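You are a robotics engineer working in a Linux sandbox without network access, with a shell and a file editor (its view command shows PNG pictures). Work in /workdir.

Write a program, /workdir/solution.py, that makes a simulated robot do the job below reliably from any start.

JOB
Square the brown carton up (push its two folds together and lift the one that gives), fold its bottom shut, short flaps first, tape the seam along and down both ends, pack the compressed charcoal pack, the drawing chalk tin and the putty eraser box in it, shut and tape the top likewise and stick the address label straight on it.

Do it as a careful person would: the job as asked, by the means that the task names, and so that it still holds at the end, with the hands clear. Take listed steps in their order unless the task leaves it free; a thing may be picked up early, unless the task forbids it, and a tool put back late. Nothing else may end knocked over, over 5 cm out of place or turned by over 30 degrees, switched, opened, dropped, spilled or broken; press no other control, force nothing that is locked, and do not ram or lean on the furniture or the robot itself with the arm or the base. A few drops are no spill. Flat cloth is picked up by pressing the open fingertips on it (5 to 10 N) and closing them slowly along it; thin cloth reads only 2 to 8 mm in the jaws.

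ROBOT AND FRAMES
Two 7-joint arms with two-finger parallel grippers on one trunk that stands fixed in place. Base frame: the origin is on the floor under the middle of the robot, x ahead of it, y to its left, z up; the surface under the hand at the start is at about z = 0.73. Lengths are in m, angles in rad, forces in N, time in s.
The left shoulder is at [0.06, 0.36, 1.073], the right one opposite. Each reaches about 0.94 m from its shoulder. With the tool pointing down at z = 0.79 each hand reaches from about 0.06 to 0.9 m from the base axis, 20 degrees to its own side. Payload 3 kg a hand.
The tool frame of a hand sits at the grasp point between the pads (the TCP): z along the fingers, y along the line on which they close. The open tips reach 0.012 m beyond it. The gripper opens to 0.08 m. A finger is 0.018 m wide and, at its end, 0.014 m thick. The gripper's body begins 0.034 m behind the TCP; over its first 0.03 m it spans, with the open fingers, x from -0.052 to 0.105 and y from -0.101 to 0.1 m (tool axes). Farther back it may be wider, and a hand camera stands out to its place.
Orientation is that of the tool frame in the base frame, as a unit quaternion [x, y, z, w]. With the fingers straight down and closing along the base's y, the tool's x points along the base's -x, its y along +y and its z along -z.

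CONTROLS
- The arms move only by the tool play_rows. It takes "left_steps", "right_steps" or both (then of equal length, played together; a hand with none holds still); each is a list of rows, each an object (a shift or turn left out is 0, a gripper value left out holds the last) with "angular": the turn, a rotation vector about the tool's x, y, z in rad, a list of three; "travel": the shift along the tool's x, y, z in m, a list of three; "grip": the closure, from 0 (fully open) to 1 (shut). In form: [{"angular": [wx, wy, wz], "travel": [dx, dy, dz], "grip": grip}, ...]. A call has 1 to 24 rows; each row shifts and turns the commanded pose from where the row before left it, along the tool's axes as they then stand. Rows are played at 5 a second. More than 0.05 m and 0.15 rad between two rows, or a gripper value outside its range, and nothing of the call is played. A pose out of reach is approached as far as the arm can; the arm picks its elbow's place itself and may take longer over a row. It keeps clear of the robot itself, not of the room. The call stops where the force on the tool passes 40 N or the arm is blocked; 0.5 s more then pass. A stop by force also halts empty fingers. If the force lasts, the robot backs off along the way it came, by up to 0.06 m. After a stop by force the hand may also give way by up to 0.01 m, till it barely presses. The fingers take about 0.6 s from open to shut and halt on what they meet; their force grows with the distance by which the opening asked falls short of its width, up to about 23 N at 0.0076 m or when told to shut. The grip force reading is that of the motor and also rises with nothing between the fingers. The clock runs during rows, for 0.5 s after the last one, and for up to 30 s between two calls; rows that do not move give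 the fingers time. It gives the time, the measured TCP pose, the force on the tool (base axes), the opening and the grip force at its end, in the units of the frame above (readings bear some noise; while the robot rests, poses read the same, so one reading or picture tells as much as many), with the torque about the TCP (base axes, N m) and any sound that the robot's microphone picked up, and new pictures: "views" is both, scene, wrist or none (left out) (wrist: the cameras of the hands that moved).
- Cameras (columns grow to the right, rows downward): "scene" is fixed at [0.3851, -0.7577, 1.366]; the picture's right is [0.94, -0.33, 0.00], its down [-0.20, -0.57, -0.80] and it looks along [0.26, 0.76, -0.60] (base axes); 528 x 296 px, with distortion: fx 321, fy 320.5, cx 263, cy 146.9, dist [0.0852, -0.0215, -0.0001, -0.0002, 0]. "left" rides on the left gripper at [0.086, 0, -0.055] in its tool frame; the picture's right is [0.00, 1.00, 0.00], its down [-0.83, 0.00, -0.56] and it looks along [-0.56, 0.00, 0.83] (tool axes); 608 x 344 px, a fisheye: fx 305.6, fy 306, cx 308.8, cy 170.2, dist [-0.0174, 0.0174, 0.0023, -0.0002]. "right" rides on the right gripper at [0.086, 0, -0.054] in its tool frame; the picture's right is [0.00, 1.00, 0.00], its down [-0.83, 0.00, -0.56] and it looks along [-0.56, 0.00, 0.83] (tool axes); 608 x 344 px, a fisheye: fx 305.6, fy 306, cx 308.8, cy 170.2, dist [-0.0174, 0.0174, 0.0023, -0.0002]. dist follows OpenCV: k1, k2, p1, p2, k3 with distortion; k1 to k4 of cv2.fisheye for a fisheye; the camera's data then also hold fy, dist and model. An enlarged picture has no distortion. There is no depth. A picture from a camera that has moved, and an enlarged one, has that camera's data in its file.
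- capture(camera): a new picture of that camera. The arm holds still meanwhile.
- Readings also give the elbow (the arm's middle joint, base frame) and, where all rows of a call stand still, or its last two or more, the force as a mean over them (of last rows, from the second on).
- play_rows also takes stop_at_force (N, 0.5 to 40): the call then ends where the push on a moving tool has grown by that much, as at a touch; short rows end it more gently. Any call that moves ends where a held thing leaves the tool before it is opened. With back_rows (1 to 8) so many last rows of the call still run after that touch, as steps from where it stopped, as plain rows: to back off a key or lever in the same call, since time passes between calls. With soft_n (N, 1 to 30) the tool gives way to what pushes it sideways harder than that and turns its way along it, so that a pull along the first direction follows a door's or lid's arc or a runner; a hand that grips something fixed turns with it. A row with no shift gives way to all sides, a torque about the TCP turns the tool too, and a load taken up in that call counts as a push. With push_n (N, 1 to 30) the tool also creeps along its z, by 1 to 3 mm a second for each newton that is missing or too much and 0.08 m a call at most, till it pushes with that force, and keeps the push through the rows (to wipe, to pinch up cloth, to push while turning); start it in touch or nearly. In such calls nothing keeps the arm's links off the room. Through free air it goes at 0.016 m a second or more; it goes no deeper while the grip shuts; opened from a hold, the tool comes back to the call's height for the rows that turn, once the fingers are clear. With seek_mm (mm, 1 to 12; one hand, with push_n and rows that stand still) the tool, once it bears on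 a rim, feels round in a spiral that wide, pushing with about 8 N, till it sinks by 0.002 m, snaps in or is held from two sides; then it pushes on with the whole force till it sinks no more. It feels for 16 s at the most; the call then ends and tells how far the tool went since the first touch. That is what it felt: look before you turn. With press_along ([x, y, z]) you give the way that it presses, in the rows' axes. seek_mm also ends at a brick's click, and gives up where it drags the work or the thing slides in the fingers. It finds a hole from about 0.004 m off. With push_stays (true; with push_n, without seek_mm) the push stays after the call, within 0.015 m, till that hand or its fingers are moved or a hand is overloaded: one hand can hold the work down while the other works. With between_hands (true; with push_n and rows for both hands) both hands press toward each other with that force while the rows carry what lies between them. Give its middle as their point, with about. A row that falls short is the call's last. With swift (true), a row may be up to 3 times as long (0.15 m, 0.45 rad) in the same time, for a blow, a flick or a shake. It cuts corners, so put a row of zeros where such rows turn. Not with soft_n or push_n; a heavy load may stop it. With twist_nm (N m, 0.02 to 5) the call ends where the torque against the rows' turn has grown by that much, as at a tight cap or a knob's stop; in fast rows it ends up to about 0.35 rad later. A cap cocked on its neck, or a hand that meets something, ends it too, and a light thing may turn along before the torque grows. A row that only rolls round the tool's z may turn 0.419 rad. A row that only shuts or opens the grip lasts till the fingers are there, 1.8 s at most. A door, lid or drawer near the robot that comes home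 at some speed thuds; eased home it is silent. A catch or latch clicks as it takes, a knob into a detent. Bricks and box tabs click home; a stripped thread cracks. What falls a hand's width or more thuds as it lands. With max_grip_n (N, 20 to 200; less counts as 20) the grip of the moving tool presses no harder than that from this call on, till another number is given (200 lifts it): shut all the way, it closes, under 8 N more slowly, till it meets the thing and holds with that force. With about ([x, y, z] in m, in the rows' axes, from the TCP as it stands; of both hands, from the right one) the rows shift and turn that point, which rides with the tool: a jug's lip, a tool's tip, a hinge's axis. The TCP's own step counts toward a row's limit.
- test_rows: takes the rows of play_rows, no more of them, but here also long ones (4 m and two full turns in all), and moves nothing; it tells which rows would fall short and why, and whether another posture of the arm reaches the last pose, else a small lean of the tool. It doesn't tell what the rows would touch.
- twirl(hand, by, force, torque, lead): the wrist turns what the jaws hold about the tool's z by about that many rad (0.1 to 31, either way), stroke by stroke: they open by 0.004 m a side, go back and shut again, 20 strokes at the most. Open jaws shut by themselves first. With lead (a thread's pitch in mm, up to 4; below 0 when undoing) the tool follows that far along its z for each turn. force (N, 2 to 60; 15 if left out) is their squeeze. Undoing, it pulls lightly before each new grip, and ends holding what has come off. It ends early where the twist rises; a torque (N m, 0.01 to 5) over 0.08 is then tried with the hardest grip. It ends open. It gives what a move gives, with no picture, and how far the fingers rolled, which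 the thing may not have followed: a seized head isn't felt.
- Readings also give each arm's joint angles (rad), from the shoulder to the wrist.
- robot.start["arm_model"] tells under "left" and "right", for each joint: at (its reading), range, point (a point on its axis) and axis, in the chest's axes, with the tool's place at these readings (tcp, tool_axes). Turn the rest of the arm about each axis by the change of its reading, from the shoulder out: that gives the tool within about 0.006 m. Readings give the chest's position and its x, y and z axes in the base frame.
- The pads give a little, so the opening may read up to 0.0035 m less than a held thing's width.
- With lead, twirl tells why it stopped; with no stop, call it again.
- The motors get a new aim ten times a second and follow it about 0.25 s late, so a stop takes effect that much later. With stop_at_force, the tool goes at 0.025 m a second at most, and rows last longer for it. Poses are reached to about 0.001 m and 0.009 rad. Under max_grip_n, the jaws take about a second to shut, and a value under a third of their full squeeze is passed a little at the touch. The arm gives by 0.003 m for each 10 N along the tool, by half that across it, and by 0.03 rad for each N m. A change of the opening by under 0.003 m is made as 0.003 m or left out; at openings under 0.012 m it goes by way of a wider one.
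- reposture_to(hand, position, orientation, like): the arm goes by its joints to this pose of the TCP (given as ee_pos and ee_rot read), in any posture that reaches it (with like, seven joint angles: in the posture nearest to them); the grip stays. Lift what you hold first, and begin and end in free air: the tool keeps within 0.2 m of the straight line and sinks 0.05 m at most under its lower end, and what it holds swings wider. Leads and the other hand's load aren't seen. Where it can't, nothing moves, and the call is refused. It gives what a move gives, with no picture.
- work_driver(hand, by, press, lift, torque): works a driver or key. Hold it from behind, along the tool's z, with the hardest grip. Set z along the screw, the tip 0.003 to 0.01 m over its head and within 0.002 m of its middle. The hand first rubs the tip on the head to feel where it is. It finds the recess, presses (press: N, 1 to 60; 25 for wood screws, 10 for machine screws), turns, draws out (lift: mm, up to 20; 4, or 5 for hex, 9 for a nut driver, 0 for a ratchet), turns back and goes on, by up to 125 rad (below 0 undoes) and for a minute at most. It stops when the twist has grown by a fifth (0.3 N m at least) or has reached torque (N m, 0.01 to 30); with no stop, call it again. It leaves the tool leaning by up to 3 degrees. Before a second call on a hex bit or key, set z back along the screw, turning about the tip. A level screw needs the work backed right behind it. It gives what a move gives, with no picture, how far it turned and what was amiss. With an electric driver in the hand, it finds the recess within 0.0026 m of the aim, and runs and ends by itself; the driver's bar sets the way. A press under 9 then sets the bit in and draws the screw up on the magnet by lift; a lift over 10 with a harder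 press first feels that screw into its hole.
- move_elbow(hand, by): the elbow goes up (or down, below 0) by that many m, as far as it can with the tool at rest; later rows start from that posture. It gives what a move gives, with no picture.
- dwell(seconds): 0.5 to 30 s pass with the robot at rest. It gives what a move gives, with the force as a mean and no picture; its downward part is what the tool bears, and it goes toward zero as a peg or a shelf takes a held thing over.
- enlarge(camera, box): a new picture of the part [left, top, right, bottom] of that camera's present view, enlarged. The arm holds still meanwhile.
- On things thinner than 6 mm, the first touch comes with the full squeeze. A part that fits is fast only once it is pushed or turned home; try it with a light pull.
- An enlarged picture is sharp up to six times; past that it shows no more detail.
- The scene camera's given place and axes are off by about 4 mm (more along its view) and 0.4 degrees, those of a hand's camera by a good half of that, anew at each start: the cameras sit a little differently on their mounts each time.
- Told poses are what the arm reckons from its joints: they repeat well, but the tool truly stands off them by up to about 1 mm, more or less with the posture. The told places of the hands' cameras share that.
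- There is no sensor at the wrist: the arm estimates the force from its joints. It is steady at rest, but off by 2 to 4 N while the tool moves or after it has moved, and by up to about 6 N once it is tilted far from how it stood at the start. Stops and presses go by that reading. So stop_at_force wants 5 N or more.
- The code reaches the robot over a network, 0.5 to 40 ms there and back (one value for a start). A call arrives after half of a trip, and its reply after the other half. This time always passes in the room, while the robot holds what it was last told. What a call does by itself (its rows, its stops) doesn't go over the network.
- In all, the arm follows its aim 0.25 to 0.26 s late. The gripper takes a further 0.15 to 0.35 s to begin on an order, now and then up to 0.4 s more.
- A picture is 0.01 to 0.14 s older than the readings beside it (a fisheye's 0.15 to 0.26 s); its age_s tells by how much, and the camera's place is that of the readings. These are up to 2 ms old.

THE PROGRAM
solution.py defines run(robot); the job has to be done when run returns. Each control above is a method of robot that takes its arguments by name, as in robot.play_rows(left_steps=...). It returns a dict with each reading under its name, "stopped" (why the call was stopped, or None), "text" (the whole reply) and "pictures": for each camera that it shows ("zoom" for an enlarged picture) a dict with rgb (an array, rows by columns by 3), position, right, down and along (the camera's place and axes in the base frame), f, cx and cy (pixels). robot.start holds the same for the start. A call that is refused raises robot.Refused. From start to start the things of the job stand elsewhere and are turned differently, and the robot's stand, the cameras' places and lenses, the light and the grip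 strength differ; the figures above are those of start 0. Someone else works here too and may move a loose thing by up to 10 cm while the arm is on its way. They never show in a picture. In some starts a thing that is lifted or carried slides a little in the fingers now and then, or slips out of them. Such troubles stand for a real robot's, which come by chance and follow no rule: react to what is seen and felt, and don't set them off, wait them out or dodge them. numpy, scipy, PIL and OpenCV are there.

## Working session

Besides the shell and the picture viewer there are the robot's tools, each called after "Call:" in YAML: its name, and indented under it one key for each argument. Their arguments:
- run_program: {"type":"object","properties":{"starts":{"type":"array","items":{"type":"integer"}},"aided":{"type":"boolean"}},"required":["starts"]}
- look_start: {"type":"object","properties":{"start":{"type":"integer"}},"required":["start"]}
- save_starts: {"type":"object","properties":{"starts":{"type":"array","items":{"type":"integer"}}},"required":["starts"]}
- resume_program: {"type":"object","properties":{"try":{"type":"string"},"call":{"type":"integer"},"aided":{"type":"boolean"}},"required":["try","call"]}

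Start 0 reads:
time: 0.0
left_ee_pos: [0.6131, 0.233, 1.0521]
left_ee_rot: [-0.001, 1.0, 0.0, 0.0]
left_contact_force: [0.0, 0.0, 0.0]
left_moment: [0.0, 0.0, 0.0]
left_opening: 0.0801
left_grasp_force: 0.0
left_joint angles: [0.129, 0.077, 0.099, 2.023, -0.009, 1.042, 0.234]
left_elbow: [0.164, 0.338, 1.382]
right_ee_pos: [0.619, -0.2782, 1.0723]
right_ee_rot: [-0.001, 1.0, 0.0, 0.0]
right_contact_force: [0.0, 0.0, 0.0]
right_moment: [0.0, 0.0, 0.0]
right_opening: 0.0801
right_grasp_force: 0.0
right_joint angles: [0.08, 0.051, 0.065, 2.004, -0.003, 1.087, 0.147]
right_elbow: [0.158, -0.3471, 1.3839]
chest position: [0.0001, 0.0001, 1.0731]
chest axes: [[1.0, 0.0004, 0.0], [-0.0004, 1.0, 0.0], [0.0, 0.0, 1.0]]
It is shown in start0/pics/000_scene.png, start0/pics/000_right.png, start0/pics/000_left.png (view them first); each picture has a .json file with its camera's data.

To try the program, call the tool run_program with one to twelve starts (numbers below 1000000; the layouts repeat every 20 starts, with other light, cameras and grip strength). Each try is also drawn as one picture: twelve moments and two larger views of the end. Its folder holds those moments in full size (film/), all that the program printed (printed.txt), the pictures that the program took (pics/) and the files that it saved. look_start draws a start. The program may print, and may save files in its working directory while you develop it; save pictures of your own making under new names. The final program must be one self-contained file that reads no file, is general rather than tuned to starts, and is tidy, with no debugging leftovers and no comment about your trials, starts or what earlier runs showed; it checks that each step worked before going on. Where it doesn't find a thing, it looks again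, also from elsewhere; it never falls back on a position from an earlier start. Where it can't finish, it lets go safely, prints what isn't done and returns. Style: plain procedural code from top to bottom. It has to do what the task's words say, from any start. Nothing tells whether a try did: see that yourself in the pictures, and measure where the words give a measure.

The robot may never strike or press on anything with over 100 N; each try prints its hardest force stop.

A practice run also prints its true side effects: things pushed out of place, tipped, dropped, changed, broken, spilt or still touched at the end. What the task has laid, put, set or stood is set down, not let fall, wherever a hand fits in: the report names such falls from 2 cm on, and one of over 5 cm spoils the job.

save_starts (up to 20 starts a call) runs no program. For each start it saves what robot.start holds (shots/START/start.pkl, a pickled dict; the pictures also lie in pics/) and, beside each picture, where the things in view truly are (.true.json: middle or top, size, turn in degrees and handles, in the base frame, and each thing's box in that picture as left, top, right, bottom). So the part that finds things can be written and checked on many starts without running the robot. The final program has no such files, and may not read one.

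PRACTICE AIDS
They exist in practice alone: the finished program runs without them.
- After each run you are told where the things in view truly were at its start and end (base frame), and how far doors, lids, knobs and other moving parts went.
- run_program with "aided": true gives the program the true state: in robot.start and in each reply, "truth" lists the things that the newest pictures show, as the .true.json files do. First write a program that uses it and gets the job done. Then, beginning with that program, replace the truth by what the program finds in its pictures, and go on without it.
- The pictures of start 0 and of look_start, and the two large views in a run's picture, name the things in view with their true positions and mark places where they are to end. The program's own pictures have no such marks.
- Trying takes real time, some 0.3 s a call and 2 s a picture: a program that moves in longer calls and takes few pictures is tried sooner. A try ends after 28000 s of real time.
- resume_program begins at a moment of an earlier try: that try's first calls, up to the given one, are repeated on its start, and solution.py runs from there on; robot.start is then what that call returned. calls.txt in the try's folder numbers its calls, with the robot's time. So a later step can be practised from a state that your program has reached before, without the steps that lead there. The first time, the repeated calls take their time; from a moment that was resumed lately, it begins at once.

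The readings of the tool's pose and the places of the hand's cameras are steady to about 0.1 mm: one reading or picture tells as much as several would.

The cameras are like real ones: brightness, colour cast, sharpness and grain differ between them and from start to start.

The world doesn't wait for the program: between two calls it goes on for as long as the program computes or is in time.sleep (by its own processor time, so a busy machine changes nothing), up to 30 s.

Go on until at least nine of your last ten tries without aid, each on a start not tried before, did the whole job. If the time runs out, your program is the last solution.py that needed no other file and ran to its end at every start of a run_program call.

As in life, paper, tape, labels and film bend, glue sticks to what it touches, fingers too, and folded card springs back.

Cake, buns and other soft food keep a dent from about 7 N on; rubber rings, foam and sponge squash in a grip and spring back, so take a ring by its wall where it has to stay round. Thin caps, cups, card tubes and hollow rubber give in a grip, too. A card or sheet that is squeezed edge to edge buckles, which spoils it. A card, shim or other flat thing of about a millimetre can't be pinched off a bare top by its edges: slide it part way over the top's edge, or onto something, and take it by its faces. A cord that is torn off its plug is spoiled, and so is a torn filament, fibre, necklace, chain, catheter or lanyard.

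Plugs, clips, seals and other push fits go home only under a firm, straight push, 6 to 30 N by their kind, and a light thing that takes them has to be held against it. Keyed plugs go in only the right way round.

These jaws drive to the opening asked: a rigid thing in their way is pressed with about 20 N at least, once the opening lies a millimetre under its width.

```bash
cd /workdir; ls -laR . | head -60; nproc; free -g; python3 -c "import cv2, numpy, scipy; print(cv2.__version__, numpy.__version__, scipy.__version__)"; python3 --version
```

```text
.:
total 16
drwxr-xr-x  4 agent agent 4096 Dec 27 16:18 .
drwxr-xr-x 22 root  root  4096 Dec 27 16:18 ..
drwxr-xr-x  2 agent agent 4096 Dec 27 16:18 pics
drwxr-xr-x  3 agent agent 4096 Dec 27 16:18 start0

./pics:
total 8
drwxr-xr-x 2 agent agent 4096 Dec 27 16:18 .
drwxr-xr-x 4 agent agent 4096 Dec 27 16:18 ..

./start0:
total 12
drwxr-xr-x 3 agent agent 4096 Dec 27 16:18 .
drwxr-xr-x 4 agent agent 4096 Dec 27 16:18 ..
drwxr-xr-x 2 agent agent 4096 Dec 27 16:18 pics

./start0/pics:
total 804
drwxr-xr-x 2 agent agent   4096 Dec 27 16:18 .
drwxr-xr-x 3 agent agent   4096 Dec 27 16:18 ..
-rw-r--r-- 1 agent agent    271 Jan  1  1970 000_left.json
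-rw-r--r-- 1 agent agent 265229 Jan  1  1970 000_left.png
-rw-r--r-- 1 agent agent    271 Jan  1  1970 000_right.json
-rw-r--r-- 1 agent agent 294135 Jan  1  1970 000_right.png
-rw-r--r-- 1 agent agent    276 Jan  1  1970 000_scene.json
-rw-r--r-- 1 agent agent 237605 Jan  1  1970 000_scene.png
2
               total        used        free      shared  buff/cache   available
Mem:               3           0           3           0           0           3
Swap:              0           0           0
4.12.0 2.3.5 1.16.1
Python 3.13.15
```

View /workdir/start0/pics/000_scene.png

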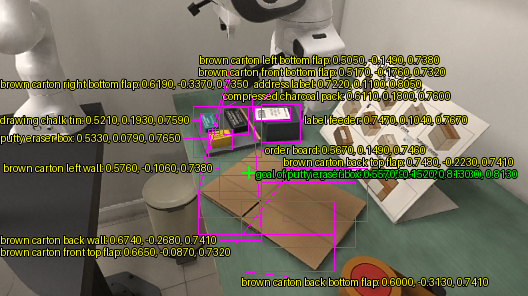

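View /workdir/start0/pics/000_right.png

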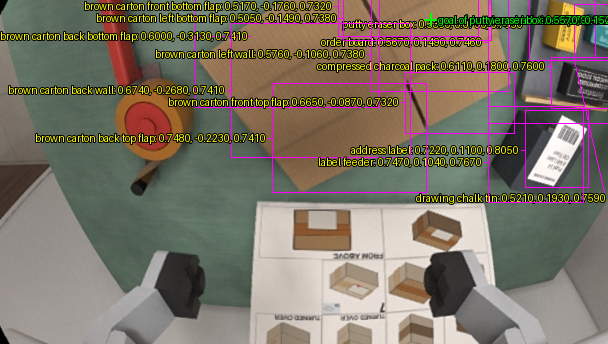

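View /workdir/start0/pics/000_left.png

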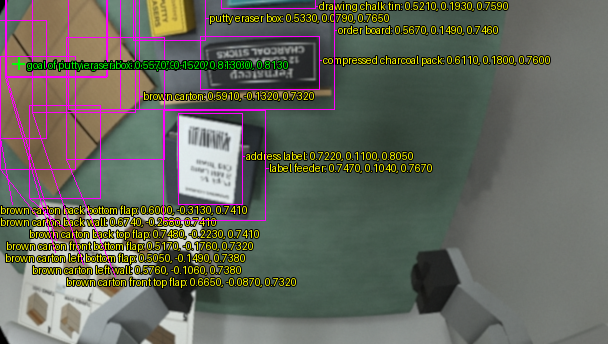

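Call:
save_starts:
  starts: [0,1,2,3,4,5,6,7,8,9,10,11,12,13,14,15,16,17,18,19]

```text
shots/0: start.pkl, pics/000_scene.true.json, pics/000_right.true.json, pics/000_left.true.json
shots/1: start.pkl, pics/000_scene.true.json, pics/000_right.true.json, pics/000_left.true.json
shots/2: start.pkl, pics/000_scene.true.json, pics/000_right.true.json, pics/000_left.true.json
shots/3: start.pkl, pics/000_scene.true.json, pics/000_right.true.json, pics/000_left.true.json
shots/4: start.pkl, pics/000_scene.true.json, pics/000_right.true.json, pics/000_left.true.json
shots/5: start.pkl, pics/000_scene.true.json, pics/000_right.true.json, pics/000_left.true.json
shots/6: start.pkl, pics/000_scene.true.json, pics/000_right.true.json, pics/000_left.true.json
shots/7: start.pkl, pics/000_scene.true.json, pics/000_right.true.json, pics/000_left.true.json
shots/8: start.pkl, pics/000_scene.true.json, pics/000_right.true.json, pics/000_left.true.json
shots/9: start.pkl, pics/000_scene.true.json, pics/000_right.true.json, pics/000_left.true.json
shots/10: start.pkl, pics/000_scene.true.json, pics/000_right.true.json, pics/000_left.true.json
shots/11: start.pkl, pics/000_scene.true.json, pics/000_right.true.json, pics/000_left.true.json
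shots/12: start.pkl, pics/000_scene.true.json, pics/000_right.true.json, pics/000_left.true.json
shots/13: start.pkl, pics/000_scene.true.json, pics/000_right.true.json, pics/000_left.true.json
shots/14: start.pkl, pics/000_scene.true.json, pics/000_right.true.json, pics/000_left.true.json
shots/15: start.pkl, pics/000_scene.true.json, pics/000_right.true.json, pics/000_left.true.json
shots/16: start.pkl, pics/000_scene.true.json, pics/000_right.true.json, pics/000_left.true.json
shots/17: start.pkl, pics/000_scene.true.json, pics/000_right.true.json, pics/000_left.true.json
shots/18: start.pkl, pics/000_scene.true.json, pics/000_right.true.json, pics/000_left.true.json
shots/19: start.pkl, pics/000_scene.true.json, pics/000_right.true.json, pics/000_left.true.json
```

```bash
cd /workdir; cat start0/pics/*.json; ls -R shots | head -40
```

```text
{"position": [0.5266, 0.2343, 1.106], "right": [-0.0011, 1.0, 0.0014], "down": [0.8265, 0.0001, 0.5631], "along": [0.5631, 0.0018, -0.8265], "f": 305.6, "cx": 308.8, "cy": 170.2, "fy": 306.0, "dist": [-0.0174, 0.0174, 0.0023, -0.0002], "model": "fisheye", "age_s": 0.178}{"position": [0.5328, -0.2778, 1.126], "right": [-0.0012, 1.0, 0.0004], "down": [0.8264, 0.0008, 0.5631], "along": [0.5631, 0.001, -0.8264], "f": 305.6, "cx": 308.8, "cy": 170.2, "fy": 306.0, "dist": [-0.0174, 0.0174, 0.0023, -0.0002], "model": "fisheye", "age_s": 0.223}{"position": [0.3851, -0.7577, 1.366], "right": [0.9447, -0.3281, 0.0], "down": [-0.1967, -0.5665, -0.8003], "along": [0.2625, 0.756, -0.5997], "f": 321.0, "cx": 263.0, "cy": 146.9, "fy": 320.5, "dist": [0.0852, -0.0215, -0.0001, -0.0002, 0], "model": "radial", "age_s": 0.03}shots:
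0
1
10
11
12
13
14
15
16
17
18
19
2
3
4
5
6
7
8
9

shots/0:
pics
start.pkl

shots/0/pics:
000_left.json
000_left.png
000_left.true.json
000_right.json
000_right.png
000_right.true.json
000_scene.json
000_scene.png
000_scene.true.json

shots/1:
pics
start.pkl
```

```bash
cd /workdir; python3 -c "
import json,pickle
d=json.load(open('shots/0/pics/000_scene.true.json'))
print(type(d))
if isinstance(d,dict):
  for k,v in d.items(): print(k,v)
else:
  for v in d: print(v)
s=pickle.load(open('shots/0/start.pkl','rb'))
for k,v in s.items():
  if k!='pictures': print(k,':',v)
print({k:list(v) for k,v in s['pictures'].items()})
"; cat shots/0/pics/000_right.true.json | head -c 6000
```

```text
<class 'dict'>
time_s 0.0
things [{'name': 'brown carton', 'centre': [0.591, -0.132, 0.732], 'size': [0.22, 0.091, 0.004], 'yaw': -59.0, 'tilt': 0, 'foot_top_z': [0.73, 0.733]}, {'name': 'compressed charcoal pack', 'centre': [0.611, 0.18, 0.76], 'size': [0.13, 0.05, 0.024], 'yaw': -89.0, 'tilt': 0, 'foot_top_z': [0.748, 0.772], 'box': [223, 107, 248, 134]}, {'name': 'brown carton inside', 'top': [0.557, -0.152, 0.813], 'size': [0.208, 0.148], 'yaw': -59.0}, {'name': 'drawing chalk tin', 'centre': [0.521, 0.193, 0.759], 'size': [0.095, 0.046, 0.022], 'yaw': -89.0, 'tilt': 0, 'foot_top_z': [0.748, 0.77], 'box': [200, 113, 219, 133]}, {'name': 'putty eraser box', 'centre': [0.533, 0.079, 0.765], 'size': [0.066, 0.044, 0.034], 'yaw': 1.0, 'tilt': 0, 'foot_top_z': [0.748, 0.782], 'box': [208, 129, 232, 149]}, {'name': 'address label', 'centre': [0.722, 0.11, 0.805], 'size': [0.076, 0.114, 0.0], 'yaw': -103.0, 'tilt': 0, 'foot_top_z': [0.804, 0.806], 'box': [254, 107, 290, 120]}, {'name': 'order board', 'centre': [0.567, 0.149, 0.746], 'size': [0.22, 0.18, 0.032], 'yaw': -89.0, 'tilt': 0, 'foot_top_z':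 [0.73, 0.762], 'box': [193, 106, 261, 157]}, {'name': 'brown carton back bottom flap', 'centre': [0.6, -0.313, 0.741], 'handles': [[0.591, -0.36, 0.741]], 'moves': 'turns', 'axis': [0.52, -0.85, 0.0], 'pivot': [0.635, -0.292, 0.741], 'now': 0.0, 'shut_open': [90.0, 0.0], 'box': [241, 201, 334, 271]}, {'name': 'brown carton back wall', 'centre': [0.674, -0.268, 0.741], 'moves': 'turns', 'axis': [-0.85, -0.52, 0.0], 'pivot': [0.731, -0.362, 0.739], 'now': 178.0, 'shut_open': [90.0, 0.0], 'box': [261, 182, 355, 247]}, {'name': 'label feeder', 'centre': [0.747, 0.104, 0.767], 'size': [0.12, 0.118, 0.075], 'yaw': -103.0, 'tilt': 0, 'foot_top_z': [0.73, 0.805], 'box': [261, 104, 300, 142]}, {'name': 'brown carton right bottom flap', 'centre': [0.619, -0.337, 0.735], 'handles': [[0.579, -0.332, 0.734]], 'moves': 'turns', 'axis': [-0.52, 0.85, -0.03], 'pivot': [0.654, -0.316, 0.735], 'now': -0.0, 'shut_open': [90.0, 0.0], 'box': [261, 234, 334, 271]}, {'name': 'brown carton back top flap', 'centre': [0.748, -0.223, 0.741], 'handles': [[0.776, -0.207, 0.741]], 'moves': 'turns', 'axis': [-0.52, 0.85, 0.0], 'pivot': [0.713, -0.245, 0.741], 'now': 0.0, 'shut_open': [90.0, 0.0], 'box': [283, 168, 367, 221]}, {'name': 'brown carton front bottom flap', 'centre': [0.517, -0.176, 0.732], 'handles': [[0.471, -0.163, 0.732]], 'moves': 'turns', 'axis': [-0.52, 0.85, 0.0], 'pivot': [0.552, -0.155, 0.732], 'now': 0.0, 'shut_open': [90.0, 0.0], 'box': [198, 191, 261, 234]}, {'name': 'brown carton left bottom flap', 'centre': [0.505, -0.149, 0.738], 'handles': [[0.491, -0.187, 0.739]], 'moves': 'turns', 'axis': [0.52, -0.85, 0.03], 'pivot': [0.54, -0.128, 0.738], 'now': 0.0, 'shut_open': [90.0, 0.0], 'box': [199, 175, 261, 217]}, {'name': 'brown carton left wall', 'centre': [0.576, -0.106, 0.738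], 'moves': 'turns', 'axis': [-0.85, -0.52, 0.0], 'pivot': [0.617, -0.174, 0.739], 'now': 2.0, 'shut_open': [90.0, 0.0], 'box': [219, 161, 281, 199]}, {'name': 'brown carton front top flap', 'centre': [0.665, -0.087, 0.732], 'handles': [[0.693, -0.07, 0.732]], 'moves': 'turns', 'axis': [0.52, -0.85, 0.0], 'pivot': [0.63, -0.108, 0.732], 'now': 0.0, 'shut_open': [90.0, 0.0], 'box': [281, 169, 297, 182]}]
stopped : None
text : time: 0.0
left_ee_pos: [0.6131, 0.233, 1.0521]
left_ee_rot: [-0.001, 1.0, 0.0, 0.0]
left_contact_force: [0.0, 0.0, 0.0]
left_moment: [0.0, 0.0, 0.0]
left_opening: 0.0801
left_grasp_force: 0.0
left_joint angles: [0.129, 0.077, 0.099, 2.023, -0.009, 1.042, 0.234]
left_elbow: [0.164, 0.338, 1.382]
right_ee_pos: [0.619, -0.2782, 1.0723]
right_ee_rot: [-0.001, 1.0, 0.0, 0.0]
right_contact_force: [0.0, 0.0, 0.0]
right_moment: [0.0, 0.0, 0.0]
right_opening: 0.0801
right_grasp_force: 0.0
right_joint angles: [0.08, 0.051, 0.065, 2.004, -0.003, 1.087, 0.147]
right_elbow: [0.158, -0.3471, 1.3839]
chest position: [0.0001, 0.0001, 1.0731]
chest axes: [[1.0, 0.0004, 0.0], [-0.0004, 1.0, 0.0], [0.0, 0.0, 1.0]]
time : 0.0
left_ee_pos : [0.6131, 0.233, 1.0521]
left_ee_rot : [-0.001, 1.0, 0.0, 0.0]
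left_contact_force : [0.0, 0.0, 0.0]
left_moment : [0.0, 0.0, 0.0]
left_opening : 0.0801
left_grasp_force : 0.0
left_joint angles : [0.129, 0.077, 0.099, 2.023, -0.009, 1.042, 0.234]
left_elbow : [0.164, 0.338, 1.382]
right_ee_pos : [0.619, -0.2782, 1.0723]
right_ee_rot : [-0.001, 1.0, 0.0, 0.0]
right_contact_force : [0.0, 0.0, 0.0]
right_moment : [0.0, 0.0, 0.0]
right_opening : 0.0801
right_grasp_force : 0.0
right_joint angles : [0.08, 0.051, 0.065, 2.004, -0.003, 1.087, 0.147]
right_elbow : [0.158, -0.3471, 1.3839]
chest position : [0.0001, 0.0001, 1.0731]
chest axes : [[1.0, 0.0004, 0.0], [-0.0004, 1.0, 0.0], [0.0, 0.0, 1.0]]
arm_model : {'left': {'at': [0.12863, 0.07767, 0.09966, 2.02284, -0.00942, 1.04161, 0.23335], 'range': [[-2.86234, 2.86234], [-1.72788, 1.72788], [-2.86234, 2.86234], [0.10472, 3.03687], [-2.86234, 2.86234], [-0.57596, 3.12414], [-3.64774, 2.07694]], 'point': [[0.06, 0.36, 0.0], [0.06, 0.36, 0.0], [0.0843, 0.3569, 0.315], [0.1644, 0.3382, 0.3087], [0.5277, 0.2529, 0.186], [0.5277, 0.2529, 0.186], [0.6133, 0.2327, 0.079]], 'axis': [[0.0, 0.0, -1.0], [0.1283, 0.9917, 0.0], [-0.0769, 0.01, -0.997], [0.226, 0.9741, -0.0077], [-0.8399, 0.1989, 0.5049], [0.2307, 0.973, 0.0004], [-0.0001, -0.0004, 1.0]], 'slides': [False, False, False, False, False, False, False], 'tcp': [0.6133, 0.2327, -0.021], 'tool_axes': [[-1.0, -0.0006, -0.0001], [-0.0006, 1.0, 0.0004], [0.0001, 0.0004, -1.0]]}, 'right': {'at': [0.08063, 0.05061, 0.06475, 2.00311, -0.00401, 1.08786, 0.14643], 'range': [[-2.86234, 2.86234], [-1.72788, 1.72788], [-2.86234, 2.86234], [0.10472, 3.03687], [-2.86234, 2.86234], [-0.57596, 3.12414], [-3.64774, 2.07694]], 'point': [[0.06, -0.36, 0.0], [0.06, -0.36, 0.0], [0.0759, -0.3587, 0.3156], [0.1574, -0.3468, 0.3114], [0.5318, -0.2916, 0.2063], [0.5318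, -0.2916, 0.2063], [0.6189, -0.2787, 0.0993]], 'axis': [[0.0, 0.0, 1.0], [-0.0805, 0.9968, 0.0], [0.0504, 0.0041, 0.9987], [-0.1449, 0.9894, 0.0033], [0.8762, 0.1298, -0.4642], [-0.1467, 0.9892, -0.0002], [0.0003, -0.0002, -1.0]], 'slides': [False, False, False, False, False, False, False], 'tcp': [0.6189, -0.2787, -0.0007], 'tool_axes': [[-1.0, -0.0008, -0.0003], [-0.0008, 1.0, -0.0002], [0.0003, -0.0002, -1.0]]}}
{'scene': ['position', 'right', 'down', 'along', 'f', 'cx', 'cy', 'fy', 'dist', 'model', 'age_s', 'rgb'], 'right': ['position', 'right', 'down', 'along', 'f', 'cx', 'cy', 'fy', 'dist', 'model', 'age_s', 'rgb'], 'left': ['position', 'right', 'down', 'along', 'f', 'cx', 'cy', 'fy', 'dist', 'model', 'age_s', 'rgb']}
{"time_s": 0.0, "things": [{"name": "brown carton", "centre": [0.591, -0.132, 0.732], "size": [0.22, 0.091, 0.004], "yaw": -59.0, "tilt": 0, "foot_top_z": [0.73, 0.733]}, {"name": "compressed charcoal pack", "centre": [0.611, 0.18, 0.76], "size": [0.13, 0.05, 0.024], "yaw": -89.0, "tilt": 0, "foot_top_z": [0.748, 0.772], "box": [551, 57, 621, 108]}, {"name": "brown carton inside", "top": [0.557, -0.152, 0.813], "size": [0.208, 0.148], "yaw": -59.0}, {"name": "drawing chalk tin", "centre": [0.521, 0.193, 0.759], "size": [0.095, 0.046, 0.022], "yaw": -89.0, "tilt": 0, "foot_top_z": [0.748, 0.77], "box": [574, 4, 634, 60]}, {"name": "putty eraser box", "centre": [0.533, 0.079, 0.765], "size": [0.066, 0.044, 0.034], "yaw": 1.0, "tilt": 0, "foot_top_z": [0.748, 0.782], "box": [529, -10, 595, 60]}, {"name": "address label", "centre": [0.722, 0.11, 0.805], "size": [0.076, 0.114, 0.0], "yaw": -103.0, "tilt": 0, "foot_top_z": [0.804, 0.806], "box": [525, 110, 588, 187]}, {"name": "order board", "centre": [0.567, 0.149, 0.746], "size": [0.22, 0.18, 0.032], "yaw":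 -89.0, "tilt": 0, "foot_top_z": [0.73, 0.762], "box": [488, -39, 646, 123]}, {"name": "brown carton back bottom flap", "centre": [0.6, -0.313, 0.741], "handles": [[0.591, -0.36, 0.741]], "moves": "turns", "axis": [0.52, -0.85, 0.0], "pivot": [0.635, -0.292, 0.741], "now": 0.0, "shut_open": [90.0, 0.0], "box": [195, -30, 379, 107]}, {"name": "brown carton back wall", "centre": [0.674, -0.268, 0.741], "moves": "turns", "axis": [-0.85, -0.52, 0.0], "pivot": [0.731, -0.362, 0.739], "now": 178.0, "shut_open": [90.0, 0.0], "box": [231, 23, 410, 157]}, {"name": "label feeder", "centre": [0.747, 0.104, 0.767], "size": [0.12, 0.118, 0.075], "yaw": -103.0, "tilt": 0, "foot_top_z": [0.73, 0.805], "box": [488, 106, 583, 202]}, {"name": "brown carton right bottom flap", "centre": [0.619, -0.337, 0.735], "handles": [[0.579, -0.332, 0.734]], "moves": "turns", "axis": [-0.52, 0.85, -0.03], "pivot": [0.654, -0.316, 0.735], "now": -0.0, "shut_open": [90.0, 0.0]}, {"name": "brown carton back top flap", "centre": [0.748, -0.223, 0.741], "handles": [[0.776, -0.207, 0.741]], "moves": "turns", "axis": [-0.52, 0.85, 0.0], "pivot": [0.713, -0.245, 0.741], "now": 0.0, "shut_open": [90.0, 0.0], "box": [272, 83, 426, 192]}, {"name": "brown carton front bottom flap", "centre": [0.517, -0.176, 0.732], "handles": [[0.471, -0.163, 0.732]], "moves": "turns", "axis": [-0.52, 0.85, 0.0], "pivot": [0.552, -0.155, 0.732], "now": 0.0, "shut_open": [90.0, 0.0], "box": [338, -95, 478, 36]}, {"name": "brown carton left bottom flap", "centre": [0.505, -0.149, 0.738], "handles": [[0.491, -0.187, 0.739]], "moves": "turns", "axis": [0.52, -0.85, 0.03], "pivot": [0.54, -0.128, 0.738], "now": 0.0, "shut_open": [90.0, 0.0], "box": [343, -93, 491, 40]}, {"name": "brown carton left wall", "centre": [0.576, -0.106, 0.738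], "moves": "turns", "axis": [-0.85, -0.52, 0.0], "pivot": [0.617, -0.174, 0.739], "now": 2.0, "shut_open": [90.0, 0.0], "box": [371, -40, 508, 91]}, {"name": "brown carton front top flap", "centre": [0.665, -0.087, 0.732], "handles": [[0.693, -0.07, 0.732]], "moves": "turns", "axis": [0.52, -0.85, 0.0], "pivot": [0.63, -0.108, 0.732], "now": 0.0, "shut_open": [90.0, 0.0], "box": [405, 72, 514, 133]}]}
```

```bash
cd /workdir; mkdir -p v; python3 -c "
import cv2,numpy as np
for g in range(2):
  ims=[]
  for i in range(g*10,g*10+10):
    im=cv2.imread(f'shots/{i}/pics/000_scene.png'); cv2.putText(im,str(i),(5,20),0,0.7,(0,0,255),2); ims.append(im)
  ims+= [ims[0]*0]*2
  cv2.imwrite(f'v/all{g}.png',np.vstack([np.hstack(ims[r*3:r*3+3]) for r in range(4)]))
"
```

```text
(no output)
```

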